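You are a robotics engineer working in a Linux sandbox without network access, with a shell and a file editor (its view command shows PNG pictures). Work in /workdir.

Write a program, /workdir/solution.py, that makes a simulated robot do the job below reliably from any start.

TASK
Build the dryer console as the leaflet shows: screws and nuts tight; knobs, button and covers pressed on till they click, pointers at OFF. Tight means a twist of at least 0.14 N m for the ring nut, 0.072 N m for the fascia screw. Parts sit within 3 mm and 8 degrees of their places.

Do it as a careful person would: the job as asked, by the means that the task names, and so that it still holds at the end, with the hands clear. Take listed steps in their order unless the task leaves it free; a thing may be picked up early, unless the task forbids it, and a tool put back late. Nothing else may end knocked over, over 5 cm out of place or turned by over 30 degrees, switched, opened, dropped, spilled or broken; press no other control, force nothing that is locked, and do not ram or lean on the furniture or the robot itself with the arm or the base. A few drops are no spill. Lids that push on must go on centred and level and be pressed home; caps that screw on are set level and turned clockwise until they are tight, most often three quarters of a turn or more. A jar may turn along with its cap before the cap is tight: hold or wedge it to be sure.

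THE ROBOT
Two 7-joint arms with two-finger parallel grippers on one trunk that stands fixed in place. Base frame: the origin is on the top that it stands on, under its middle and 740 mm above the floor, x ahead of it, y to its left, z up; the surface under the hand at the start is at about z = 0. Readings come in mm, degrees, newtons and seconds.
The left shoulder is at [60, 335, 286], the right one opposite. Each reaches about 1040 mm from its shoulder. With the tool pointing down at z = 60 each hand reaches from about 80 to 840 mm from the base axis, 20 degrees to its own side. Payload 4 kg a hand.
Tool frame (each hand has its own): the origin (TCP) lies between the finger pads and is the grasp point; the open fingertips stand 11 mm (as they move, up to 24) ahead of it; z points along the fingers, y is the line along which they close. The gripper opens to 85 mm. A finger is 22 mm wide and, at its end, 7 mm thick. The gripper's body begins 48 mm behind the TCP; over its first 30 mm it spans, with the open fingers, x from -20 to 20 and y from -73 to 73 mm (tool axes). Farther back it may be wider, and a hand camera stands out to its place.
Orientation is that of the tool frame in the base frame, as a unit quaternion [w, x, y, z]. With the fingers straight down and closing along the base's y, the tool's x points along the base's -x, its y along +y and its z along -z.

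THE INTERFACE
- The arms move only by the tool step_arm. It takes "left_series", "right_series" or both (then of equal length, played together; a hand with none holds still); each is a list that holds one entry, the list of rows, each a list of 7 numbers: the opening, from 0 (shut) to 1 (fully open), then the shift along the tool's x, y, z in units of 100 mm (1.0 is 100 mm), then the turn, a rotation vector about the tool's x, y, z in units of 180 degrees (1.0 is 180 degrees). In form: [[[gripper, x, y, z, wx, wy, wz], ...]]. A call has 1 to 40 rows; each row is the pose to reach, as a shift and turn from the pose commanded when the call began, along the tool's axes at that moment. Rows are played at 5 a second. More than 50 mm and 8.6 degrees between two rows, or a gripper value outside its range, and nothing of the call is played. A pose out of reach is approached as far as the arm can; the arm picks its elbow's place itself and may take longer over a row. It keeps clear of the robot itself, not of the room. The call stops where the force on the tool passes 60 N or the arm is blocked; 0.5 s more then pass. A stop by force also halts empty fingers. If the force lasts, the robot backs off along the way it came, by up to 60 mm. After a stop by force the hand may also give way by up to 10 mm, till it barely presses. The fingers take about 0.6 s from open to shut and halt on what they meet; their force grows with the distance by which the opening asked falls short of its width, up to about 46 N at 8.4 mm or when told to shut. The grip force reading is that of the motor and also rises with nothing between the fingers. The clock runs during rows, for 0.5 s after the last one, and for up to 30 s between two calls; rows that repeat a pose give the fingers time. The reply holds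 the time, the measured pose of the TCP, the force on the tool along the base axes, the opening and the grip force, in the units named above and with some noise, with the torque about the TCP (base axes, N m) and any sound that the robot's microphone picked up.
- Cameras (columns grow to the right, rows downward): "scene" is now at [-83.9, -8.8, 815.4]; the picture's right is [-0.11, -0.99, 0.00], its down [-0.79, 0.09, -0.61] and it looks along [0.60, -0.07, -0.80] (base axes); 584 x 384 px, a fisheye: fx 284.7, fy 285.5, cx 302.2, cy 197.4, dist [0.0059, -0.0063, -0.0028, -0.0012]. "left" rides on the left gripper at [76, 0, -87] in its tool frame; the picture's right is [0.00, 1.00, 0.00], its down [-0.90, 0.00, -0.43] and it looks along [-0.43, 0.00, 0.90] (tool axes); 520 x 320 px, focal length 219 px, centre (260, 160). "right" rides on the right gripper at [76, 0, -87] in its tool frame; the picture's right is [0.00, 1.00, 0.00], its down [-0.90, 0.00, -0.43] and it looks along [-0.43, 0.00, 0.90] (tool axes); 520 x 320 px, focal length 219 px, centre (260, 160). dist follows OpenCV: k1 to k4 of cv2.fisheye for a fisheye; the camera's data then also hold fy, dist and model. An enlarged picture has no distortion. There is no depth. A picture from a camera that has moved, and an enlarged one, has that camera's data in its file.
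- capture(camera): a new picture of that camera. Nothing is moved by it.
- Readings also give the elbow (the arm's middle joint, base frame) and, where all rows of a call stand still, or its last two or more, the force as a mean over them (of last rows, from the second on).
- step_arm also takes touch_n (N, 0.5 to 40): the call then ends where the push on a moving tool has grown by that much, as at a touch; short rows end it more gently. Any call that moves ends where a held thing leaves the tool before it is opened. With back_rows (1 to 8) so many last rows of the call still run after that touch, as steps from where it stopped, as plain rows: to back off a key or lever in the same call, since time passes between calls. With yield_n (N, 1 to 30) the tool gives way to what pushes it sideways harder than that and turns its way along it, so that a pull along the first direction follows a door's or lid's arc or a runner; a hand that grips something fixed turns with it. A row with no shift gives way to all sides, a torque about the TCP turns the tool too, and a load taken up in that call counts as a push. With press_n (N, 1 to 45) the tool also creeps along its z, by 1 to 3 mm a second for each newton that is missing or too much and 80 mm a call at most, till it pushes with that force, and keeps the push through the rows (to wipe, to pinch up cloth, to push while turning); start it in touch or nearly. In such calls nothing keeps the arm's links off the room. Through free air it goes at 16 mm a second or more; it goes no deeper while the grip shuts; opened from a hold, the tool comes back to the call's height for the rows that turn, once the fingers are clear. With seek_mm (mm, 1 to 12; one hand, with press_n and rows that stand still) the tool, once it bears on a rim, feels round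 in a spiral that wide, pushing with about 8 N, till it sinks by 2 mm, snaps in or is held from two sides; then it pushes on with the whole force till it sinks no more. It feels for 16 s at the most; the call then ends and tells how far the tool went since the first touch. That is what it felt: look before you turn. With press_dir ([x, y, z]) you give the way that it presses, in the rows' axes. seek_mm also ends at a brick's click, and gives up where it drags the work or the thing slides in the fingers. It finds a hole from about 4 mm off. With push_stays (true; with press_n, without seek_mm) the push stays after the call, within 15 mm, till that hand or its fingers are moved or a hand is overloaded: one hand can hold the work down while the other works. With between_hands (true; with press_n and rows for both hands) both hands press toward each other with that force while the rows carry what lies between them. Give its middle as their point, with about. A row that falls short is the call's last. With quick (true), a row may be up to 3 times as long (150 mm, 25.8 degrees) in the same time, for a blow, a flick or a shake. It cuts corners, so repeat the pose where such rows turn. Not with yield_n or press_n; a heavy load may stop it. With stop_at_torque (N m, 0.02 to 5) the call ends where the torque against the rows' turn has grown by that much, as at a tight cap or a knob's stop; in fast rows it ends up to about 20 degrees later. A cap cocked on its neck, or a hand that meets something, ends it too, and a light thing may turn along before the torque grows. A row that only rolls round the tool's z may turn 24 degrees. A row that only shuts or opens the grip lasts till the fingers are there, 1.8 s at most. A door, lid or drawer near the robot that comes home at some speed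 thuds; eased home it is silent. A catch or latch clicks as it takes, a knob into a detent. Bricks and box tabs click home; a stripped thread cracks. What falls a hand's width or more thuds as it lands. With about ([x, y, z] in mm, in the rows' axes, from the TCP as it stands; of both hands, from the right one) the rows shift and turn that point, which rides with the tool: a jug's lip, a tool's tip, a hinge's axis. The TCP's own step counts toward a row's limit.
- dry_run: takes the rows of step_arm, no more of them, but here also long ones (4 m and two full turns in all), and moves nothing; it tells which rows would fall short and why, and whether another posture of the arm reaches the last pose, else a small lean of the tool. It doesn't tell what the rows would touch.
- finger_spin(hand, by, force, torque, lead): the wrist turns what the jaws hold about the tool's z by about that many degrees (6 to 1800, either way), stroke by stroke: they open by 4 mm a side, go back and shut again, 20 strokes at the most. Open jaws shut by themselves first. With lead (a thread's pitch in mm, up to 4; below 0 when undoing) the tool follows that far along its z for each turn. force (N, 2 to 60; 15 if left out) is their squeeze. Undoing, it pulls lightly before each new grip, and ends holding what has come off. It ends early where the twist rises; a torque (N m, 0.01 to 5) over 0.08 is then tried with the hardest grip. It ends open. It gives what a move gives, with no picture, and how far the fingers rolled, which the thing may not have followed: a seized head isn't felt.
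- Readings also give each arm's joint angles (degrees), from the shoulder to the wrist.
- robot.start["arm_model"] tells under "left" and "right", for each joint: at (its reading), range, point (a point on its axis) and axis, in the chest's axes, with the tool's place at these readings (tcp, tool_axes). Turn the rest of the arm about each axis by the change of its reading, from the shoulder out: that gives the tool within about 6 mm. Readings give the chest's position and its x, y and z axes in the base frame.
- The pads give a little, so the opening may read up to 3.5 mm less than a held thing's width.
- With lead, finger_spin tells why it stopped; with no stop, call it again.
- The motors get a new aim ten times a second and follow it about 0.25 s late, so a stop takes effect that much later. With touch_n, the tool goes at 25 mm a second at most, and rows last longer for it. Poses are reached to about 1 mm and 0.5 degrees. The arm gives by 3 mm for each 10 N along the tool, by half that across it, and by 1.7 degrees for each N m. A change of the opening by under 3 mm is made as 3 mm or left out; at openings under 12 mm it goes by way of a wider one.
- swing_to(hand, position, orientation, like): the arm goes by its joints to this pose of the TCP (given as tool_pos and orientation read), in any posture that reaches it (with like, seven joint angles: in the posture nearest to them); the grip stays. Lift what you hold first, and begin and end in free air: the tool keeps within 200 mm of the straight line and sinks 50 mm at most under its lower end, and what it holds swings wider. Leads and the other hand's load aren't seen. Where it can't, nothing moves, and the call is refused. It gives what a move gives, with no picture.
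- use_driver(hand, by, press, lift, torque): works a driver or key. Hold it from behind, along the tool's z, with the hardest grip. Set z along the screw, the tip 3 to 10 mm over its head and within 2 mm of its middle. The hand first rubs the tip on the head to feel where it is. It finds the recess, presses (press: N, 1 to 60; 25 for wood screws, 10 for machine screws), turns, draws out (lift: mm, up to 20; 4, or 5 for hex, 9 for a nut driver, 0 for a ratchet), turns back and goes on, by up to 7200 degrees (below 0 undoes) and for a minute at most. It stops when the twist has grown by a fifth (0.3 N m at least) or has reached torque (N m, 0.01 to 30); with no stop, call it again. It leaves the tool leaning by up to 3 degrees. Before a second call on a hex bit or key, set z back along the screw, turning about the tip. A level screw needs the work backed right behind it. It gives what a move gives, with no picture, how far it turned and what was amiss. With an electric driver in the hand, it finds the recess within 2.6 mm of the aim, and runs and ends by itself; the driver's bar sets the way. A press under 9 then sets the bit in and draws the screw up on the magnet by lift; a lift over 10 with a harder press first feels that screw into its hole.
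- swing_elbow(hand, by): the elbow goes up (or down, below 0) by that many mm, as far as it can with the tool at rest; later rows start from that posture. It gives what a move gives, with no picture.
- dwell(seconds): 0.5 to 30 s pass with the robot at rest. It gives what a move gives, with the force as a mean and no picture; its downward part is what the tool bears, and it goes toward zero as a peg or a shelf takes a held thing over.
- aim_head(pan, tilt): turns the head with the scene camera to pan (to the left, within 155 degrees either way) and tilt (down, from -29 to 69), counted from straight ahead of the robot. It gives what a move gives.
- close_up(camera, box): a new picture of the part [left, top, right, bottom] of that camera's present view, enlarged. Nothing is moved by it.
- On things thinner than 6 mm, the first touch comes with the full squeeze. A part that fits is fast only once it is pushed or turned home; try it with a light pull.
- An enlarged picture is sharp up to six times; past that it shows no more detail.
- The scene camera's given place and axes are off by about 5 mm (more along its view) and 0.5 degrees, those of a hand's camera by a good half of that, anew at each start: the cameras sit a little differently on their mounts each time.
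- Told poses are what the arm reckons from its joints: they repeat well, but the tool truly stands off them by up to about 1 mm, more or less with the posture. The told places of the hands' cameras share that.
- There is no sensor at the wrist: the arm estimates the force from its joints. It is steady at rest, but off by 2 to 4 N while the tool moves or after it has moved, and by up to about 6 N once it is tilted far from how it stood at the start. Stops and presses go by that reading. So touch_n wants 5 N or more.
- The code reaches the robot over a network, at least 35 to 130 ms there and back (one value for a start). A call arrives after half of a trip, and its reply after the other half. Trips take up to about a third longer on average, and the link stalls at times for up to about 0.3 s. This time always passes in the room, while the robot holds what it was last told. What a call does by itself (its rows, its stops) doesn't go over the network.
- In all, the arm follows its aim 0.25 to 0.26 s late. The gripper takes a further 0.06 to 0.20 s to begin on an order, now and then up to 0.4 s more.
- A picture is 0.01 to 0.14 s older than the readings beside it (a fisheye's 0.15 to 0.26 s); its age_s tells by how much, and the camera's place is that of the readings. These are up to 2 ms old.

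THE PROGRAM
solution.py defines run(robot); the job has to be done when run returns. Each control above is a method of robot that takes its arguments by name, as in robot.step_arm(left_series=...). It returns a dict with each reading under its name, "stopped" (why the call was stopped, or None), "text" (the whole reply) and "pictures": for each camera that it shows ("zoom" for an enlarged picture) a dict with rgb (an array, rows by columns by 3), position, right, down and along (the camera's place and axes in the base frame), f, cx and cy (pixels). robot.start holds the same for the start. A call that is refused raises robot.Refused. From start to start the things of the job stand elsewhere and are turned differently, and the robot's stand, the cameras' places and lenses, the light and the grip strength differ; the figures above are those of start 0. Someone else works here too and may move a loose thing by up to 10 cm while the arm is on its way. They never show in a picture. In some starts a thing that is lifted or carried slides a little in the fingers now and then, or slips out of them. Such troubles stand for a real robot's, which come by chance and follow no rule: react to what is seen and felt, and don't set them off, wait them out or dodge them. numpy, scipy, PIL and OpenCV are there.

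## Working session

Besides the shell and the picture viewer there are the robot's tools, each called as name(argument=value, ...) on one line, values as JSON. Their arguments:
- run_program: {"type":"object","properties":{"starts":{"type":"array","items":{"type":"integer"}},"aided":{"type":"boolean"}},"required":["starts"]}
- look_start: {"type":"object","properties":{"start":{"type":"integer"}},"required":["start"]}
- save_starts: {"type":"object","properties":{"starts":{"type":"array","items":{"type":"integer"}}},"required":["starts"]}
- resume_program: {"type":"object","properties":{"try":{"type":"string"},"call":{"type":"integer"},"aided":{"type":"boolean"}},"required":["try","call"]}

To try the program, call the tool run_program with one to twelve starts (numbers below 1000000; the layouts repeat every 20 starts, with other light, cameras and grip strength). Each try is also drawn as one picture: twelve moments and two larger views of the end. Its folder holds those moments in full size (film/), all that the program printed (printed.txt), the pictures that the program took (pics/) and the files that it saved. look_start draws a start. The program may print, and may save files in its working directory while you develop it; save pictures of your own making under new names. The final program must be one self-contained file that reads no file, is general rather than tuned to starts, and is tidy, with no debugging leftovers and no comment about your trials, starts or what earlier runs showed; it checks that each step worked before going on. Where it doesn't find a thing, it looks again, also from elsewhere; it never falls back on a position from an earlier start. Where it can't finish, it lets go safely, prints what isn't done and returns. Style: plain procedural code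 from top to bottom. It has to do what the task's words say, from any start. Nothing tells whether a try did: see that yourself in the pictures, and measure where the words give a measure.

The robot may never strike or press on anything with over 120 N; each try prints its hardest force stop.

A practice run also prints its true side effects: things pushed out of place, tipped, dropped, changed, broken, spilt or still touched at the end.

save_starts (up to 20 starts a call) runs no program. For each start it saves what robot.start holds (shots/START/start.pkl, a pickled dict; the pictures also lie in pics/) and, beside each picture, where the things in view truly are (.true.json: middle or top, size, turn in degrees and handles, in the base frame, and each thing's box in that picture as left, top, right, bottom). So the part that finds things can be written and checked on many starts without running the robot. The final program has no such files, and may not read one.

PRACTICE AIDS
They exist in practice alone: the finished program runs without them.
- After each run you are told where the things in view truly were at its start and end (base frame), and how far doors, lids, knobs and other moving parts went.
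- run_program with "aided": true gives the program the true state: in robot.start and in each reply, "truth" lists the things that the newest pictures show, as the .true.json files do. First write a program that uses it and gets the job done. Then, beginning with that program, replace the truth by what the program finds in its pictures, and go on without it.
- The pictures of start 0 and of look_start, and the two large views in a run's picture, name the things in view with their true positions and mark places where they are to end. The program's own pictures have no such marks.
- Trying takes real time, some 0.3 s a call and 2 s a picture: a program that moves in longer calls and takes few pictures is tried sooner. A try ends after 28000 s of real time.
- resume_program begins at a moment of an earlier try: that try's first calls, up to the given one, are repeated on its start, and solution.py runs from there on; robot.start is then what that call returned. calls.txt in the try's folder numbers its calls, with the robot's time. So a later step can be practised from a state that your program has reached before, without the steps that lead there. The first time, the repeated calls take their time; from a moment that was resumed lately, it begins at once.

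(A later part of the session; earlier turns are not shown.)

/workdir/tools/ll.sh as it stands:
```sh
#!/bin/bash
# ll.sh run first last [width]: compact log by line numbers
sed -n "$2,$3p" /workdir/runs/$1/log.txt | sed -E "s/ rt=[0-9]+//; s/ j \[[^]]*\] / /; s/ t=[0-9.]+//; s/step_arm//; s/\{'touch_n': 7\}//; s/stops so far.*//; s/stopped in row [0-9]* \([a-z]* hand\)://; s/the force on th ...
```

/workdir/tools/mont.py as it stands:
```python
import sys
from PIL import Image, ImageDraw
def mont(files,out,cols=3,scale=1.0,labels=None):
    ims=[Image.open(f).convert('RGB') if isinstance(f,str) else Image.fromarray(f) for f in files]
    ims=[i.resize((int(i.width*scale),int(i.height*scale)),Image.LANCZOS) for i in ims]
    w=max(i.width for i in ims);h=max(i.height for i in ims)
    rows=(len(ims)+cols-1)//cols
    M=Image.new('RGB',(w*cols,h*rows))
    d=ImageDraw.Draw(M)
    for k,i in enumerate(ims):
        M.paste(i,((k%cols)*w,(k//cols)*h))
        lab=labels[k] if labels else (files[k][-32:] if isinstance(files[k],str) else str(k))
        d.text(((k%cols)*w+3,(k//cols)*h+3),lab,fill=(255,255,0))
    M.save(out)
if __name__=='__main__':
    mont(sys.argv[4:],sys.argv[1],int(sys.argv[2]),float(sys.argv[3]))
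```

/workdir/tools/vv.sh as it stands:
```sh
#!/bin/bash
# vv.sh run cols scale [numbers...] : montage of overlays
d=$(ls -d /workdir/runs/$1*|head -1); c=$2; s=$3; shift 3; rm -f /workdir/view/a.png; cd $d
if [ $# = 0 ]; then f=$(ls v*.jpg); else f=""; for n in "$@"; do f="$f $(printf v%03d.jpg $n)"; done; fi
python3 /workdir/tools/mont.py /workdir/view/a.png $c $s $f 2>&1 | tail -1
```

```bash
cd /workdir; tools/vv.sh 040_start54 2 1 123 124 152 153; sed -n 935,958p runs/040_start54/log.txt | grep -i -B2 "refused" | cut -c1-330; grep -n REFUSED runs/040_start54/log.txt | cut -c1-260
```

```text
779 t=1881.9 rt=4520 travel<travel step_arm r 14  [520.6, -482.9, 147.6] F [0.6, 0.1, 0.2] w 8.7 43.1 j [-26, 34, -11, 92, 8, 55, -6] 
780 t=1885.7 rt=4530 swing<travel swing_to r   [520.2, -483.0, 148.4] F [1.8, 0.7, 1.5] w 8.7 42.6 j [-20, 22, -6, 122, 40, 11, -10] 
781 swing_to REFUSED it found no way there; nothing moved
234:201 swing_to REFUSED it found no way there; nothing moved
264:223 swing_to REFUSED it found no way there; nothing moved
487:392 swing_to REFUSED it found no way there; nothing moved
950:781 swing_to REFUSED it found no way there; nothing moved
1185:1011 swing_to REFUSED it found no way there; nothing moved
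```

View /workdir/view/a.png

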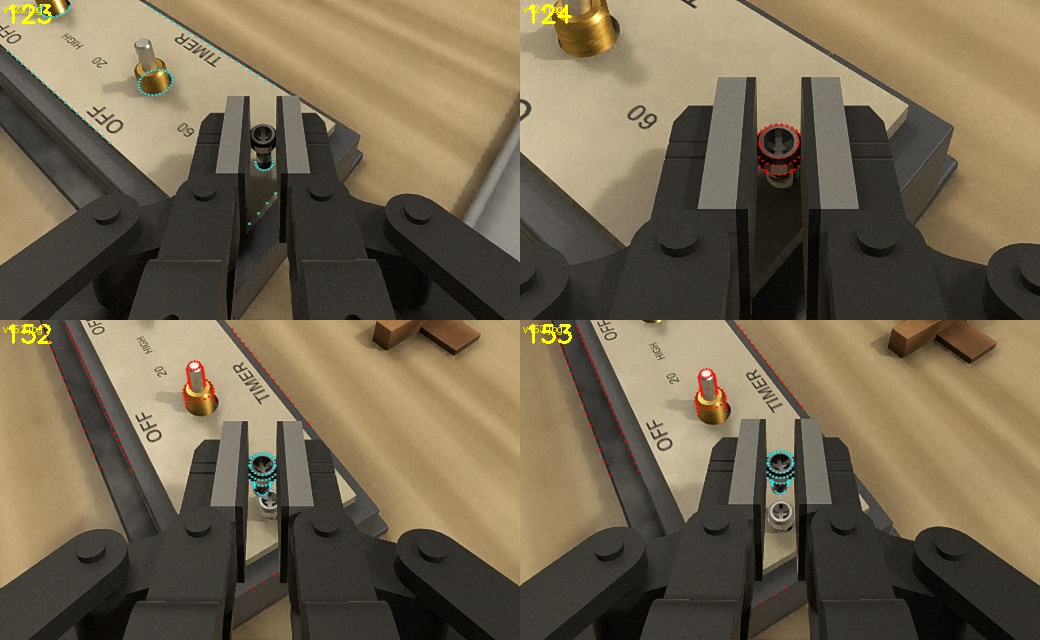

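```bash
cd /workdir; tools/ll.sh 040_start57 364 410 150 | head -30; echo ...; tools/ll.sh 040_start57 518 800 200 | grep -v "tumbled.*q=0\.[0-3]" | head -50; tail -25 runs/040_start57/printed.txt | cut -c1-300
```

```text
DROPPED at [593. 93. 113.] 2
286 line_up l 1 [592.6, 91.5, 113.3] F [-0.2, 0.0, 1.6] w 0.0 34.5 
!! MISHAP FORCED DROP
 tumbled v060 ring nut [478. 43. 0.] q=0.11 [491. 58. 50.] tilt 79 col 1.00
 tumbled v061 ring nut [744. 268. 0.] q=0.08 [713. 281. 10.] tilt 60 col 0.42
 tumbled v062 ring nut [744. 286. 0.] q=0.00 [712. 282. 8.] tilt 60 col 0.25
 tumbled v063 ring nut [ 733. -249. 0.] q=0.00 [ 735. -255. 12.] tilt 120 col 0.00
 tumbled v064 ring nut [425. 43. 0.] q=0.07 [461. 57. 48.] tilt 77 col 1.00
 tumbled v065 ring nut [700. 115. 0.] q=0.00 [678. 96. 18.] tilt 89 col 0.75
 tumbled v066 ring nut [604. 115. 0.] q=0.28 [608. 117. 14.] tilt 85 col 1.00
 tumbled v067 ring nut [449. -17. 0.] q=0.00 [432. -34. 7.] tilt 180 col 0.00
 tumbled v068 ring nut [645. 79. 0.] q=0.00 [656. 97. 12.] tilt 91 col 0.00
 tumbled v069 ring nut [563. 126. 0.] q=0.05 [572. 107. 15.] tilt 89 col 0.58
 tumbled v070 ring nut [425. 225. 0.] q=-0.00 [423. 211. 12.] tilt 1 col 0.00
 tumbled v071 ring nut [659. 113. 0.] q=0.00 [647. 98. 17.] tilt 91 col 0.25
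 tumbled v072 ring nut [593. 92. 0.] q=0.31 [606. 106. 17.] tilt 99 col 0.75
 SURVEY p07 [('end cover', 761, -508, 0.46), ('end cover', 433, -476, 0.64), ('end cover', 433, -559, 0.64), ('ring nut', 618, 196, 0.7), ('ring nut',
 plan left w 33.2 lean 0 hand [552. 203. 29. 165. 0. 0.] target [134. 0. 38. 0. 0. 15.] 0.6s
308 travel<approach l 6 [551.6, 202.5, 74.1] F [0.2, -0.5, 0.3] w 33.9 0.0 
 fit v073 ring nut q=0.69 [552.5 201.9 4. -0. 0. 90. ] 
 plan left w 33.2 lean 0 hand [553. 202. 29. 165. 0. 0.] target [134. 0. 38. 0. 0. 15.] 0.6s
310 take l 1 [552.3, 201.3, 41.5] F [0.7, -0.8, 1.6] w 33.9 0.0 
311 feel_down<take l 1 [553.2, 202.6, 27.0] F [-1.0, 0.2, 3.4] w 33.9 0.1 
312 take l 1 [553.6, 202.1, 28.0] F [-1.2, -1.3, 5.2] w 21.8 48.1 
313 travel<line_up l 9 [468.2, -36.9, 83.6] F [0.5, -1.0, 1.4] w 21.8 47.5 
 fit v074 ring nut q=0.69 [467.5 -36.7 59.1 -1.2 -1. 105.8] 
 fit v074 ring nut q=0.70 [467.3 -36.7 58.8 -1. -0.9 105.8] W
 fit v074 housing q=0.67 [ 470.5 -170.2 -1. 0.2 0.1 91. ] 
315 feel_down<line_up l 1 [470.5, -36.0, 66.9] F [-0.7, 0.8, 0.8] w 21.8 47.2 
 fit v075 ring nut q=0.69 [469.5 -35.9 42.6 -0.3 -0.6 106.2] 
...
== step 11 ring nut call 400
 SURVEY p08 [('end cover', 761, -508, 0.46), ('start but', 483, 180, 0.68), ('control k', 678, 132, 0.75), ('control k', 546, 145, 0.76), ('control k', 612, 139, 0.79), ('post', 423, 210, 0.77), ('end
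 SURVEY p09 [('end cover', 761, -508, 0.46), ('start but', 483, 180, 0.68), ('control k', 678, 132, 0.75), ('control k', 546, 145, 0.76), ('control k', 612, 139, 0.79), ('post', 423, 210, 0.77), ('pos
 SURVEY p10 [('end cover', 761, -508, 0.46), ('control k', 678, 132, 0.75), ('control k', 546, 145, 0.76), ('control k', 612, 139, 0.79), ('end cover', 429, -515, 0.5), ('end cover', 435, -475, 0.63),
 SURVEY p11 [('end cover', 761, -508, 0.46), ('end cover', 429, -515, 0.5), ('end cover', 435, -475, 0.63), ('end cover', 432, -559, 0.81), ('start but', 483, 180, 0.7), ('control k', 612, 139, 0.65),
 SURVEY p12 [('end cover', 761, -508, 0.46), ('end cover', 429, -515, 0.5), ('end cover', 435, -475, 0.63), ('end cover', 432, -559, 0.81), ('control k', 612, 139, 0.65), ('control k', 678, 132, 0.8),
431 travel<travel l 12 [469.3, 400.9, 241.0] F [0.1, -1.6, 0.6] w 85.1 0.0 
 SURVEY p13 [('end cover', 761, -508, 0.46), ('end cover', 429, -515, 0.5), ('end cover', 435, -475, 0.63), ('end cover', 665, 116, 0.5), ('end cover', 420, -429, 0.53), ('post', 419, 160, 0.74), ('st
 SURVEY p14 [('end cover', 761, -508, 0.46), ('end cover', 429, -515, 0.5), ('end cover', 435, -475, 0.63), ('end cover', 665, 116, 0.5), ('end cover', 420, -429, 0.53), ('control k', 545, 149, 0.66),
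 SURVEY p15 [('end cover', 761, -508, 0.46), ('end cover', 429, -515, 0.5), ('end cover', 665, 116, 0.5), ('end cover', 420, -429, 0.53), ('control k', 545, 149, 0.66), ('end cover', 768, -110, 0.5), 
 SURVEY p16 [('end cover', 761, -508, 0.46), ('end cover', 429, -515, 0.5), ('end cover', 665, 116, 0.5), ('end cover', 420, -429, 0.53), ('end cover', 768, -110, 0.5), ('control k', 612, 139, 0.61), 
 SURVEY p17 [('end cover', 761, -508, 0.46), ('end cover', 429, -515, 0.5), ('end cover', 665, 116, 0.5), ('end cover', 420, -429, 0.53), ('end cover', 768, -110, 0.5), ('control k', 612, 139, 0.61), 
 SURVEY p18 [('end cover', 761, -508, 0.46), ('end cover', 429, -515, 0.5), ('end cover', 665, 116, 0.5), ('end cover', 420, -429, 0.53), ('end cover', 768, -110, 0.5), ('control k', 612, 139, 0.61), 
 tumbled v109 ring nut [ 772. -765. 0.] q=0.41 [ 749. -759. 11.] tilt 109 col 0.50
 SURVEY p19 [('end cover', 761, -508, 0.46), ('end cover', 429, -515, 0.5), ('end cover', 665, 116, 0.5), ('end cover', 420, -429, 0.53), ('end cover', 768, -110, 0.5), ('control k', 612, 139, 0.61), 
 tumbled v117 ring nut [447. 43. 0.] q=0.50 [423. 53. 52.] tilt 79 col 1.00
 tumbled v128 ring nut [ 552. -110. 0.] q=-0.30 [ 536. -103. 12.] tilt 75 col 1.00
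 SURVEY p20 [('end cover', 761, -508, 0.46), ('end cover', 429, -515, 0.5), ('end cover', 665, 116, 0.5), ('end cover', 420, -429, 0.53), ('end cover', 768, -110, 0.5), ('control k', 612, 139, 0.61), 
 SURVEY p21 [('end cover', 761, -508, 0.46), ('end cover', 429, -515, 0.5), ('end cover', 665, 116, 0.5), ('end cover', 420, -429, 0.53), ('end cover', 768, -110, 0.5), ('end cover', 425, -591, 0.53),
 SURVEY p22 [('end cover', 761, -508, 0.46), ('end cover', 429, -515, 0.5), ('end cover', 665, 116, 0.5), ('end cover', 768, -110, 0.5), ('end cover', 425, -591, 0.53), ('end cover', 432, -476, 0.7), 
552 travel<travel l 12 [471.1, 399.8, 238.4] F [-1.3, -0.6, 0.7] w 85.1 0.0 
 tumbled v155 ring nut [ 507. -196. 0.] q=0.42 [ 517. -188. 16.] tilt 114 col 1.00
 tumbled v156 ring nut [ 474. -272. 0.] q=-0.04 [ 507. -249. 50.] tilt 61 col 1.00
 SURVEY p23 [('end cover', 761, -508, 0.46), ('end cover', 665, 116, 0.5), ('end cover', 768, -110, 0.5), ('end cover', 425, -591, 0.53), ('end cover', 432, -476, 0.7), ('end cover', 753, -708, 0.5), 
 tumbled v165 ring nut [809. 403. 0.] q=-0.20 [789. 393. 12.] tilt 68 col 1.00
 tumbled v168 ring nut [796. 254. 0.] q=-0.15 [770. 230. 13.] tilt 60 col 1.00
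 tumbled v170 ring nut [798. 213. 0.] q=-0.18 [774. 236. 11.] tilt 84 col 1.00
 tumbled v171 ring nut [809. 457. 0.] q=-0.01 [800. 466. 12.] tilt 62 col 0.67
 SURVEY p24 [('end cover', 761, -508, 0.46), ('end cover', 665, 116, 0.5), ('end cover', 768, -110, 0.5), ('end cover', 425, -591, 0.53), ('end cover', 432, -476, 0.7), ('end cover', 753, -708, 0.5), 
 SURVEY p25 [('end cover', 761, -508, 0.46), ('end cover', 665, 116, 0.5), ('end cover', 768, -110, 0.5), ('end cover', 425, -591, 0.53), ('end cover', 753, -708, 0.5), ('end cover', 760, -649, 0.65),
 SURVEY p26 [('end cover', 761, -508, 0.46), ('end cover', 665, 116, 0.5), ('end cover', 768, -110, 0.5), ('end cover', 425, -591, 0.53), ('end cover', 753, -708, 0.5), ('end cover', 760, -649, 0.65),
 SURVEY p27 [('end cover', 761, -508, 0.46), ('end cover', 665, 116, 0.5), ('end cover', 768, -110, 0.5), ('end cover', 753, -708, 0.5), ('end cover', 760, -649, 0.65), ('end cover', 764, -568, 0.73),
 plan left w 33.2 lean -35 hand [439. 52. 66. 177. 2. 35.] target [ 382. -24. 4. -0. 0. -179.] 0.3s
643 travel<travel l 8 [466.2, 49.5, 150.3] F [0.0, -0.2, 0.1] w 33.3 0.0 
644 swing<travel swing_to l [465.8, 49.7, 149.6] F [-0.9, -1.7, 0.8] w 33.3 0.0 
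645 swing<travel swing_to l [465.0, 49.8, 149.4] F [0.2, 0.8, 1.6] w 33.3 0.0 
646 travel<approach l 2 [465.4, 50.3, 102.3] F [-0.5, 0.3, 2.5] w 33.3 0.0 
 fit v213 ring nut q=0.09 [417.2 55. 54.5 3.1 79.1 -2. ] W
 fit v213 ring nut q=0.14 [416.4 56.3 63. 3.2 75.1 -2.2] W
 fit v213 ring nut q=0.09 [417. 54.6 54.7 3. 80.6 -1.9] W
 fit v213 ring nut q=0.08 [417.3 55.5 53.9 3.6 77.1 -2.5] W
 fit v213 ring nut q=0.09 [417.8 55.3 53.8 3.2 75.7 -2.2] W
 fit v213 ring nut q=0.10 [417.9 55.4 53.8 3.5 74.3 -2.4] W
!! MISHAP it isn't where it was
649 stand_up<travel l 1 [465.0, 50.3, 149.7] F [0.7, 0.0, 0.1] w 33.3 0.0 
650 swing<stand_up swing_to l [464.9, 50.2, 149.9] F [-0.2, 0.6, 0.0] w 33.3 0.1 
651 swing<stand_up swing_to l [465.3, 50.2, 150.0] F [0.3, -0.6, 0.7] w 33.3 0.2 
 SURVEY p28 [('end cover', 761, -508, 0.46), ('end cover', 665, 116, 0.5), ('end cover', 768, -110, 0.5), ('end cover', 753, -708, 0.5), ('end cover', 760, -649, 0.65), ('end cover', 764, -568, 0.73),
 SURVEY p29 [('end cover', 761, -508, 0.46), ('end cover', 665, 116, 0.5), ('end cover', 768, -110, 0.5), ('end cover', 753, -708, 0.5), ('end cover', 760, -649, 0.65), ('end cover', 764, -568, 0.73),
 SURVEY p30 [('end cover', 761, -508, 0.46), ('end cover', 665, 116, 0.5), ('end cover', 768, -110, 0.5), ('end cover', 753, -708, 0.5), ('end cover', 760, -649, 0.65), ('end cover', 764, -568, 0.73),
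drops at [9, 17]
heat switch: it isn't where it was; trying again
ring nut: FORCED DROP; trying again
ring nut: it isn't where it was; trying again
Stopped: DEV TIMEOUT. Not fitted: 1 ring nut, 1 start button, 3 control knob, 2 end cover.
```

```bash
cd /workdir; python3 tools/mont.py view/a.png 2 0.8 runs/040_start57/p07.jpg runs/040_start57/p11.jpg runs/040_start57/v066.jpg runs/040_start57/v072.jpg; grep -m1 "SURVEY p27" runs/040_start57/log.txt
```

```text
   SURVEY p27 {'leaflet': [354.0, 1.0, 89.0], 'housing': [468.0, -171.0, 90.0], 'switch ': [538.0, -517.0, 90.0], 'knob tr': [559.0, 204.0, 84.0]} [('end cover', 761, -508, 0.46), ('end cover', 665, 116, 0.5), ('end cover', 768, -110, 0.5), ('end cover', 753, -708, 0.5), ('end cover', 760, -649, 0.65), ('end cover', 764, -568, 0.73), ('ring nut', 418, 53, 0.5), ('end cover', 419, -425, 0.45), ('end cover', 443, -522, 0.45), ('control k', 612, 139, 0.62), ('control k', 678, 132, 0.68), ('end cover', 433, -476, 0.65), ('end cover', 433, -558, 0.73), ('start but', 482, 180, 0.71), ('control k', 547, 145, 0.7), ('post', 424, 210, 0.72), ('post', 419, 160, 0.69), ('end cover', 427, -592, 0.49)]
```

View /workdir/view/a.png

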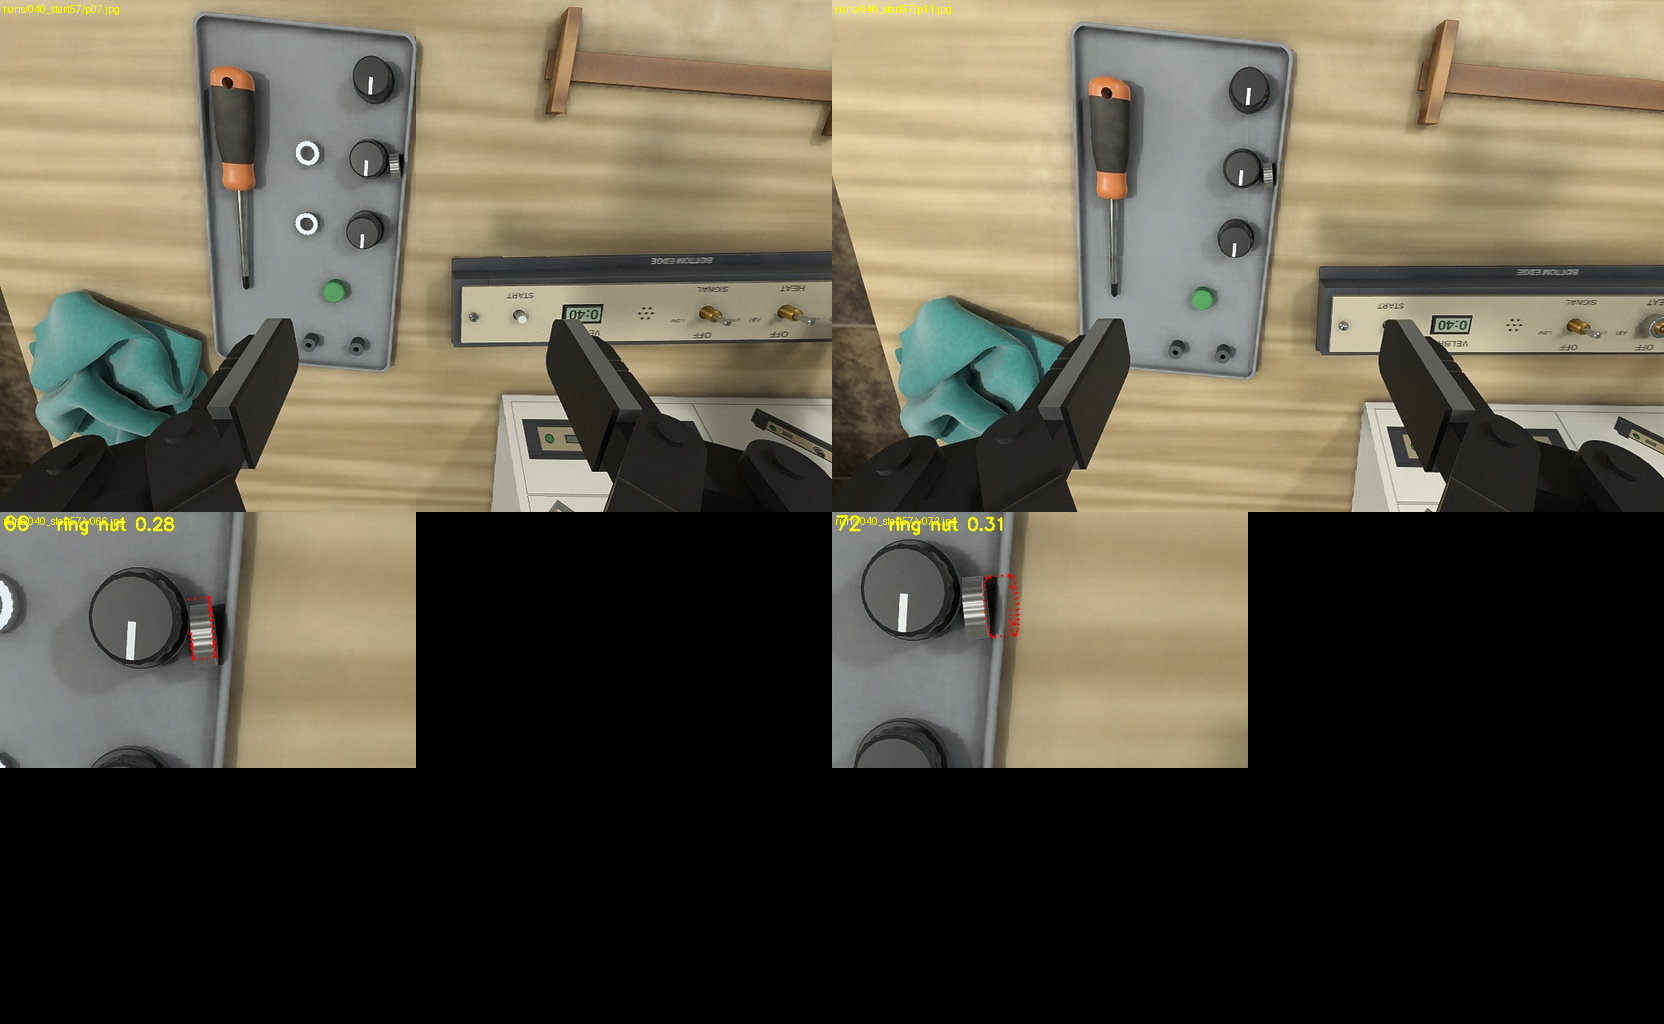

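```bash
cd /workdir; tools/ll.sh 040_start58 137 330 130 | grep -v "tumbled.*q=0\.[0-2]\|tumbled.*q=-\|SURVEY" | head -40; grep -o "SURVEY p[0-9]*" runs/040_start58/log.txt | head -8 | tr '\n' ' ';  tools/ll.sh 040_start61 117 200 130 | grep -v "tumbled.*q=0\.[0-2]\|tumbled.*q=-" | head -36; grep -n -o "SURVEY p[0-9]*" runs/040_start60/log.txt | tail -12 | tr '\n' ' '
```

```text
DROPPED at [504. -51. 70.] 11
117 line_up r 1 [506.2, -50.4, 80.1] F [-0.5, -0.7, -1.1] w 0.0 38.5 STOP the force on the tool passed its limit at 60 N (the read
!! MISHAP FORCED DROP
119 travel<travel r 12 [469.0, -449.9, 240.8] F [-2.6, -1.9, -0.8] w 0.0 39.4 
 tumbled v027 time display [ 499. -364. 0.] q=0.31 [ 518. -324. 37.] tilt 60 col 0.80
 tumbled v029 time display [511. -73. 0.] q=0.35 [502. -72. 40.] tilt 55 col 1.00
139 travel<travel l 13 [470.6, 400.6, 239.6] F [-0.5, -1.4, 0.4] w 85.1 0.1 
170 travel<travel l 12 [469.7, 400.7, 238.6] F [0.0, -0.5, 0.9] w 85.1 0.0 
 tumbled v044 time display [ 686. -455. 0.] q=0.34 [ 693. -441. 18.] tilt 97 col 1.00
 tumbled v064 time display [470. 37. 0.] q=0.38 [463. 52. 27.] tilt 38 col 1.00
 tumbled v071 time display [ 499. -316. 0.] q=0.32 [ 465. -256. 43.] tilt 102 col 0.90
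 tumbled v086 time display [ 507. -147. 0.] q=0.31 [513. -74. 58.] tilt 27 col 0.70
 tumbled v089 time display [528. -92. 0.] q=0.37 [501. -73. 26.] tilt 60 col 0.90
291 travel<travel l 12 [472.0, 400.0, 238.5] F [-1.1, -0.3, 0.2] w 85.1 0.1 
 tumbled v110 time display [ 521. -381. 0.] q=0.30 [ 556. -381. 29.] tilt 40 col 1.00
 tumbled v112 time display [684. 112. 0.] q=0.34 [665. 139. 22.] tilt 89 col 0.70
 tumbled v120 time display [542. 29. 0.] q=0.31 [548. 63. 30.] tilt 75 col 0.90
 plan right w 55.9 lean 0 hand [ 491. -351. 56. 88. 1. -0.] target [108. 0. 5. 0. 0. 0.] 0.0s
346 travel<approach r 15 [491.7, -351.0, 100.2] F [-2.3, 0.3, 1.3] w 55.9 0.0 
 fit v135 housing q=0.66 [ 499.8 -158.1 -0.7 -0.1 0. 87.1] 
 fit v135 time display q=0.40 [ 488.8 -348.9 19.3 0.4 0.4 -2.2] 
 fit v135 time display q=0.50 [ 490. -348.3 12.2 -7.5 0. -3.2] W
!! MISHAP it isn't where it was
 tumbled v138 time display [ 636. -327. 0.] q=0.38 [ 618. -305. 22.] tilt 52 col 1.00
398 travel<travel l 12 [471.1, 399.8, 238.9] F [-2.2, 0.1, 0.3] w 85.1 0.1 
SURVEY p02 SURVEY p03 SURVEY p04 SURVEY p05 SURVEY p06 SURVEY p07 SURVEY p08 SURVEY p09 DROPPED at [ 594. -317. 115.] 3
103 line_up r 1 [595.1, -316.9, 114.5] F [1.5, -1.4, 1.7] w 0.0 36.1 
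!! MISHAP FORCED DROP
 tumbled v025 buzzer [ 663. -324. 0.] q=0.69 [ 655. -316. 14.] tilt 87 col 1.00
 SURVEY p06 [('end cover', 371, -454, 0.76), ('fascia sc', 345, 136, 0.79), ('fascia sc', 319, 55, 0.74), ('ring nut', 620, 223, 0
 plan right w 33.8 lean 0 hand [ 662. -316. 33. 3. 0. 0.] target [-402. -42. 8. 6. 22. -29.] 0.3s
113 travel<approach r 20 [638.7, -315.4, 143.0] F [0.6, -0.2, 1.5] w 33.5 0.1 
114 travel<approach r 6 [661.8, -316.1, 78.6] F [0.1, -1.4, 0.9] w 33.5 0.1 
 fit v026 buzzer q=0.91 [ 668.4 -315.1 10.2 122.4 3.6 -128.7] W
 fit v026 buzzer q=0.91 [ 668.4 -315.1 10.1 122.4 3.7 -128.7] W
 fit v026 buzzer q=0.91 [ 668.4 -315.1 10.2 122.4 3.6 -128.8] W
 fit v026 buzzer q=0.91 [ 668.4 -315.1 10.1 122.4 3.6 -128.7] W
 fit v026 buzzer q=0.91 [ 668.4 -315.1 10.2 122.4 3.6 -128.7] W
 fit v026 buzzer q=0.91 [ 668.4 -315.1 10.1 122.4 3.6 -128.7] W
 plan right w 27.8 lean 0 hand [ 660. -316. 30. 3. 0. -0.] target [-402. -42. 8. 6. 22. -29.] 0.3s
116 take r 1 [660.4, -315.6, 49.2] F [0.1, -2.1, -0.2] w 27.6 0.0 
117 feel_down<take r 1 [659.9, -315.0, 38.7] F [0.8, -1.3, 0.9] w 27.6 0.0 STOP touch
!! MISHAP the fingers came down on something
 plan right w 27.8 lean 0 hand [ 660. -316. 30. 3. 0. -0.] target [-402. -42. 8. 6. 22. -29.] 0.3s
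119 travel<approach r 1 [661.1, -315.2, 75.7] F [1.5, -1.9, -0.3] w 27.6 0.0 
 fit v027 buzzer q=0.90 [ 668.3 -315.4 9.5 122.3 3.5 -128.9] W
 fit v027 buzzer q=0.90 [ 668.3 -315.4 9.4 122.3 3.5 -128.9] W
 fit v027 buzzer q=0.90 [ 668.3 -315.4 9.5 122.2 3.5 -129. ] W
 fit v027 buzzer q=0.90 [ 668.3 -315.4 9.4 122.3 3.5 -129. ] W
 fit v027 buzzer q=0.90 [ 668.3 -315.4 9.5 122.3 3.5 -129. ] W
 fit v027 buzzer q=0.90 [ 668.3 -315.4 9.4 122.3 3.5 -129. ] W
 plan right w 27.8 lean 0 hand [ 660. -316. 29. 3. 0. 0.] target [-402. -42. 8. 6. 22. -29.] 0.3s
121 take r 1 [660.3, -316.1, 48.4] F [1.4, -0.6, -0.4] w 27.6 0.1 
122 feel_down<take r 1 [660.5, -315.6, 33.4] F [1.3, -2.4, 1.8] w 27.6 0.1 STOP touch
!! MISHAP the fingers came down on something
 plan right w 27.8 lean 0 hand [ 660. -316. 29. 3. 0. 0.] target [-389. -101. 14. 88. 51. -92.] 0.5s
124 travel<approach r 1 [659.8, -316.3, 73.7] F [2.0, -1.8, 0.1] w 27.6 0.0 
 fit v028 buzzer q=0.90 [ 669.1 -315.1 10.3 122.5 3.5 -128.7] W
 fit v028 buzzer q=0.91 [ 669.1 -315.1 10.2 122.6 3.5 -128.7] W
 fit v028 buzzer q=0.90 [ 669.1 -315.1 10.3 122.5 3.5 -128.7] W
 fit v028 buzzer q=0.91 [ 669.2 -315.1 10.2 122.6 3.5 -128.6] W
15:SURVEY p03 23:SURVEY p04 25:SURVEY p05 176:SURVEY p06 240:SURVEY p07 297:SURVEY p08 325:SURVEY p09 692:SURVEY p10 965:SURVEY p11 1060:SURVEY p12 1085:SURVEY p13 1123:SURVEY p14 
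```

```bash
cd /workdir; python3 - <<'E'
import cv2
def crop(p,x0,y0,x1,y1,out):
    im=cv2.imread(p)[y0:y1,x0:x1]; cv2.imwrite(out, cv2.resize(im,(520,320),interpolation=cv2.INTER_AREA))
crop('runs/040_start57/p27.jpg',0,0,1040,640,'/tmp/c1.jpg')
crop('runs/040_start57/p25.jpg',0,0,1040,640,'/tmp/c2.jpg')
E
tools/ll.sh 040_start60 961 1125 130 | grep -v "tumbled.*q=0\.[0-2]\|tumbled.*q=-\|swing" | awk '!(/fit v/ && seen[$2 $3]++)' | head -50; python3 tools/mont.py view/a.png 3 1 /tmp/c2.jpg runs/040_start58/v029.jpg runs/040_start58/v089.jpg runs/040_start61/v025.jpg runs/040_start61/v026.jpg runs/040_start58/v135.jpg
```

```text
DROPPED at [ 474. -100. 117.] 14
701 line_up r 1 [474.1, -100.6, 116.6] F [-2.3, 0.2, -1.6] w 0.0 35.7 
!! MISHAP FORCED DROP
 SURVEY p11 [('end cover', 469, -478, 0.46), ('end cover', 458, -404, 0.48), ('end cover', 464, -389, 0.56), ('end cover', 391, -1
 plan right w 48.0 lean 0 hand [ 387. -163. 39. 269. 3. -7.] target [212. 0. 26. 0. 0. 0.] 0.0s
708 travel<approach r 14 [381.2, -166.4, 83.2] F [-0.8, 2.1, -2.2] w 48.1 0.1 
 fit v127 end cover q=0.47 [ 383.8 -177.9 1.2 15.8 3.1 -178.9] W
 plan right w 48.0 lean 0 hand [ 383. -168. 26. 270. -3. 2.] target [212. 0. 26. 0. 0. 0.] 0.0s
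710 take r 2 [383.8, -167.1, 41.3] F [-1.4, 0.5, -1.5] w 48.1 0.0 
711 feel_down<take r 1 [382.0, -168.3, 26.0] F [-2.0, -0.9, -0.9] w 48.1 0.1 
712 take r 1 [382.1, -168.2, 26.2] F [-1.8, -0.9, -0.8] w 36.0 44.2 
713 travel<line_up r 14 [484.8, 81.2, 93.6] F [-1.2, -0.2, -3.2] w 36.0 43.9 
 fit v128 end cover q=0.54 [467.4 78.4 56.6 0.2 0.5 98.7] 
 fit v128 housing q=0.71 [ 501.3 -131.9 -0.3 -0.1 -0.2 97.6] 
715 feel_down<line_up r 1 [489.3, 79.4, 74.0] F [-1.9, -0.4, -1.4] w 36.0 43.4 
 fit v129 end cover q=0.56 [471.6 77.1 37.1 0.4 0.3 97.7] 
 fit v129 housing q=0.71 [ 500.8 -132.5 -0. -0. 0. 97.6] 
717 lower r 1 [490.6, 80.2, 71.8] F [-1.7, 0.6, 0.1] w 36.0 44.0 
718 feel_down<lower r 1 [490.0, 80.3, 69.6] F [-2.0, -0.1, -0.6] w 36.0 43.9 STOP touch
719 lower r 1 [490.0, 80.2, 71.9] F [-2.4, 1.1, -0.8] w 36.0 43.7 
720 lower r 1 [491.2, 79.9, 72.6] F [-1.0, 0.7, -1.6] w 36.0 43.9 
721 feel_down<lower r 1 [491.2, 80.4, 69.5] F [-1.8, -2.5, -1.2] w 36.0 43.8 STOP touch
722 lower r 1 [491.2, 80.1, 71.6] F [-0.7, -2.1, -2.1] w 36.0 43.9 
723 lower r 1 [488.8, 80.0, 72.5] F [-1.0, 0.8, -1.5] w 36.0 43.6 
724 feel_down<lower r 1 [488.8, 79.8, 69.2] F [-1.8, 1.1, 0.2] w 36.0 44.3 STOP touch
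725 lower r 1 [488.6, 79.5, 71.3] F [-0.5, 1.1, 0.0] w 36.0 43.8 
726 lower r 1 [490.0, 81.2, 72.7] F [-1.1, 0.1, -2.1] w 36.0 44.1 
727 feel_down<lower r 1 [490.3, 81.4, 69.3] F [-0.9, 1.4, -0.6] w 36.0 43.5 STOP touch
728 lower r 1 [490.4, 81.3, 71.2] F [-2.1, 1.1, -1.8] w 36.0 43.5 
729 lower r 1 [490.3, 77.3, 72.3] F [-2.8, 1.4, -1.9] w 36.0 44.1 
730 feel_down<lower r 1 [489.8, 78.9, 69.0] F [-0.5, 0.5, 0.5] w 36.0 44.3 STOP touch
731 lower r 1 [489.4, 77.8, 71.1] F [0.6, -0.6, -1.2] w 36.0 43.8 
732 lower r 1 [491.0, 81.2, 71.4] F [-2.9, 1.3, 0.0] w 36.0 43.7 
733 feel_down<lower r 1 [491.0, 81.4, 68.8] F [-1.2, -0.6, 0.1] w 36.0 44.0 STOP touch
734 lower r 1 [491.1, 81.3, 70.6] F [-3.1, 0.1, -3.0] w 36.0 43.6 
735 lower r 1 [488.8, 79.2, 71.5] F [-1.8, 0.1, -1.8] w 36.0 43.9 
736 feel_down<lower r 1 [489.0, 79.4, 68.6] F [-2.7, 0.2, 0.3] w 36.0 44.3 STOP touch
737 lower r 1 [489.0, 79.4, 70.4] F [-1.9, 0.3, 0.3] w 36.0 44.0 
738 lower r 1 [489.1, 79.5, 71.4] F [-3.1, 0.2, -0.8] w 36.0 43.5 
739 feel_down<lower r 1 [489.5, 81.0, 68.4] F [-0.6, -0.5, 1.1] w 36.0 43.5 STOP touch
740 release r 3 [489.0, 79.9, 68.3] F [-1.6, 1.0, -0.2] w 44.7 0.0 
741 release r 2 [489.1, 80.2, 113.3] F [-2.1, -0.8, -3.0] w 44.7 0.1 
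 fit v130 housing q=0.72 [ 500.8 -132.4 -0.3 0.1 0.1 97.5] 
 fit v130 end cover q=0.54 [471.8 78.4 29.5 0.3 0.5 97.8] 
743 travel<hand_over r 7 [471.9, 78.2, 100.0] F [-2.0, 0.9, -0.9] w 0.0 31.5 
744 push_home<press r 5 [474.1, 78.6, 82.6] F [-1.3, -0.1, -2.6] w 0.0 31.9 
745 feel_down<push_home r 1 [472.9, 77.6, 76.4] F [-0.9, -1.8, -1.7] w 0.0 31.2 STOP touch
746 push_home<press r 2 [473.1, 78.0, 76.2] F [-3.4, -2.6, 3.7] w 0.0 33.7 
747 push_home<press r 2 [473.0, 78.1, 76.2] F [-3.5, -3.7, 6.8] w 0.0 33.6 
748 push_home<press r 2 [473.1, 78.1, 76.2] F [-4.4, -4.8, 10.1] w 0.0 34.1 
```

View /workdir/view/a.png

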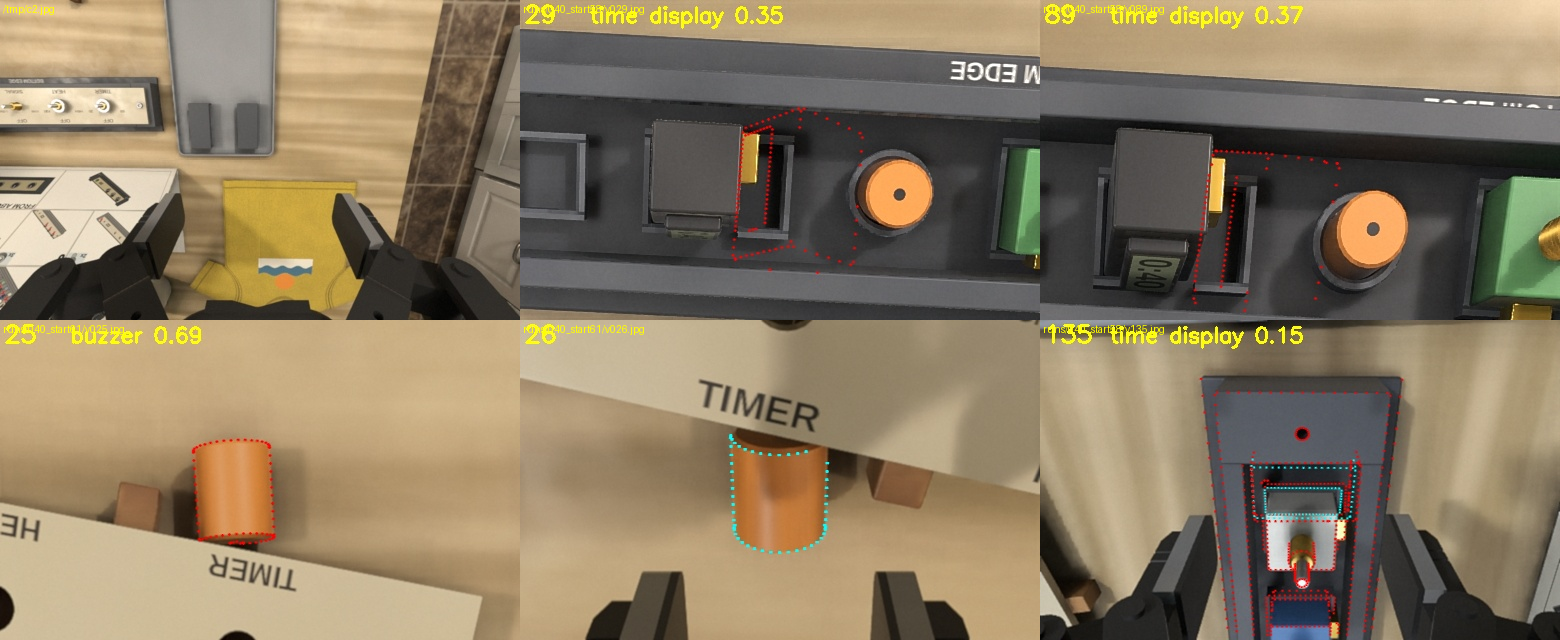

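```bash
cd /workdir; tools/ll.sh 040_start60 1020 1210 130 | grep -v "tumbled.*q=0\.[0-2]\|tumbled.*q=-\|swing\|lower\|push_home<press" | awk '!(/fit v/ && seen[$2 $3]++)' | head -50;  tools/vv.sh 040_start60 3 1 127 128 130 131 132 133
```

```text
760 feel_down<press r 1 [473.6, 78.2, 76.4] F [-2.7, -0.4, 0.5] w 0.0 34.0 STOP touch
761 wiggle<press r 19 [473.0, 77.3, 76.0] F [-2.3, 0.5, -1.8] w 0.0 31.7 
763 feel_down<push_home r 1 [473.2, 77.4, 75.4] F [-1.6, -0.8, -0.9] w 0.0 31.3 STOP touch
778 press r 1 [473.3, 77.9, 107.0] F [-2.7, 1.2, -2.8] w 49.6 0.0 
 fit v131 housing q=0.71 [ 501.8 -131.4 -0.3 0.2 0.2 97.4] 
 fit v131 end cover q=0.35 [475.4 77.2 29.2 0.1 0.1 98. ] 
!! MISHAP it isn't where it was
781 travel<travel r 13 [470.5, -400.2, 239.7] F [-1.1, 0.3, -1.6] w 49.6 0.1 
 tumbled v132 end cover [452. 113. 0.] q=0.42 [476. 111. 26.] tilt 48 col 0.90
 tumbled v133 end cover [500. 107. 0.] q=0.61 [478. 108. 17.] tilt 60 col 0.90
 SURVEY p12 [('end cover', 469, -478, 0.46), ('end cover', 458, -404, 0.48), ('end cover', 464, -389, 0.56), ('post', 368, 207, 0.
 plan left w 91.0 lean -35 hand [476. 113. 24. 277. -34. -9.] target [312. -80. 5. -0. 0. 173.] 0.2s
790 travel<travel l 7 [469.9, 137.3, 150.0] F [-1.6, -1.9, 2.7] w 85.3 0.0 
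793 travel<approach l 2 [467.9, 137.4, 60.9] F [-1.5, -3.0, 0.6] w 85.3 0.2 
 fit v134 end cover q=0.78 [482.7 100. 8.2 -42.8 32.4 89.9] W
 plan left w 91.0 lean -35 hand [480. 114. 24. 277. -34. -8.] target [ 315. -10. 5. -0. -0. -157.] 0.2s
795 take l 1 [476.8, 128.8, 45.6] F [-2.4, -0.4, 2.7] w 85.3 0.2 
796 feel_down<take l 1 [480.0, 115.0, 24.1] F [-2.5, -0.9, 2.8] w 85.3 0.1 
797 take l 1 [479.1, 115.1, 24.3] F [-2.4, -1.5, 2.5] w 80.0 43.9 
798 stand_up<travel l 3 [478.8, 115.0, 149.8] F [-4.2, -0.6, 0.9] w 80.0 43.8 
801 travel l 9 [469.8, 183.6, 50.6] F [-1.9, -0.6, 2.6] w 80.0 43.6 
802 feel_down l 1 [469.4, 183.0, 19.3] F [-3.9, -1.3, 7.8] w 80.0 43.7 
803 ease_off<release l 1 [469.4, 183.0, 19.3] F [-2.8, -1.6, 5.2] w 80.0 43.4 
804 release l 3 [469.4, 183.0, 18.2] F [-2.2, -0.9, 2.0] w 85.3 0.0 
805 release l 2 [470.2, 183.5, 63.7] F [-1.6, -2.2, 3.1] w 85.3 0.0 
 SURVEY p13 [('end cover', 469, -478, 0.46), ('end cover', 458, -404, 0.48), ('end cover', 464, -389, 0.56), ('end cover', 473, 18
 plan left w 48.0 lean 0 hand [491. 95. 63. 189. -11. -4.] target [212. 0. 26. 0. 0. 0.] 0.0s
812 travel<approach l 7 [488.1, 104.2, 105.6] F [-1.3, -0.4, 1.8] w 48.4 0.1 
 fit v135 housing q=0.65 [ 502.7 -131.5 -0.2 0.2 0. 97.5] 
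 fit v135 end cover q=0.41 [476.7 83.2 29.4 -7.1 3.6 98.4] W
 plan left w 48.0 lean 0 hand [494. 90. 65. 189. -5. -11.] target [212. 0. 26. 0. 0. 0.] 0.0s
814 take l 2 [490.7, 91.3, 79.5] F [-1.5, -2.1, 2.2] w 48.4 0.0 
815 feel_down<take l 1 [495.0, 90.0, 65.6] F [-2.3, -1.3, 2.8] w 48.4 0.0 
816 take l 1 [495.0, 90.0, 65.7] F [-2.2, -1.1, 2.7] w 0.0 35.6 
817 take l 2 [495.0, 90.0, 65.6] F [-2.2, -1.2, 2.7] w 48.4 0.1 
!! MISHAP the fingers didn't close on it
 plan left w 48.0 lean 12 hand [490. 90. 67. 190. -3. -23.] target [212. 0. 26. 0. 0. 0.] 0.1s
819 travel<approach l 4 [472.8, 91.5, 107.8] F [-2.9, -2.2, 1.3] w 48.4 0.1 
 fit v136 housing q=0.72 [ 504.5 -130.6 1.1 -0.3 -0.5 98.2] 
 fit v136 end cover q=0.39 [483.1 83.8 25.5 -8.4 -7.9 98.1] W
 plan left w 48.0 lean -24 hand [493. 82. 65. 8. 4. -27.] target [212. 0. 26. 0. 0. 180.] 0.2s
821 travel<approach l 19 [472.4, 81.8, 115.0] F [-2.2, -0.3, 2.3] w 48.4 0.0 
822 travel<approach l 7 [472.1, 78.2, 104.6] F [-1.8, -1.0, 0.6] w 48.4 0.1 
 fit v137 housing q=0.65 [ 503.3 -131.6 -0. -0. 0.2 97.5] 
 fit v137 end cover q=0.37 [485.3 79.6 18.1 -2.1 -3. 97.7] 
!! MISHAP it isn't where it was
 SURVEY p14 [('end cover', 469, -478, 0.46), ('end cover', 458, -404, 0.48), ('end cover', 464, -389, 0.56), ('end cover', 471, 17
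 plan left w 48.0 lean 0 hand [479. 183. 48. 209. -7. -7.] target [212. 0. 26. 0. 0. 0.] 0.1s
832 travel<approach l 8 [472.9, 188.2, 91.7] F [-2.7, -0.6, 2.4] w 48.4 0.0 
 fit v138 end cover q=0.39 [467.5 174.9 4.1 -5.5 11.6 120. ] W
```

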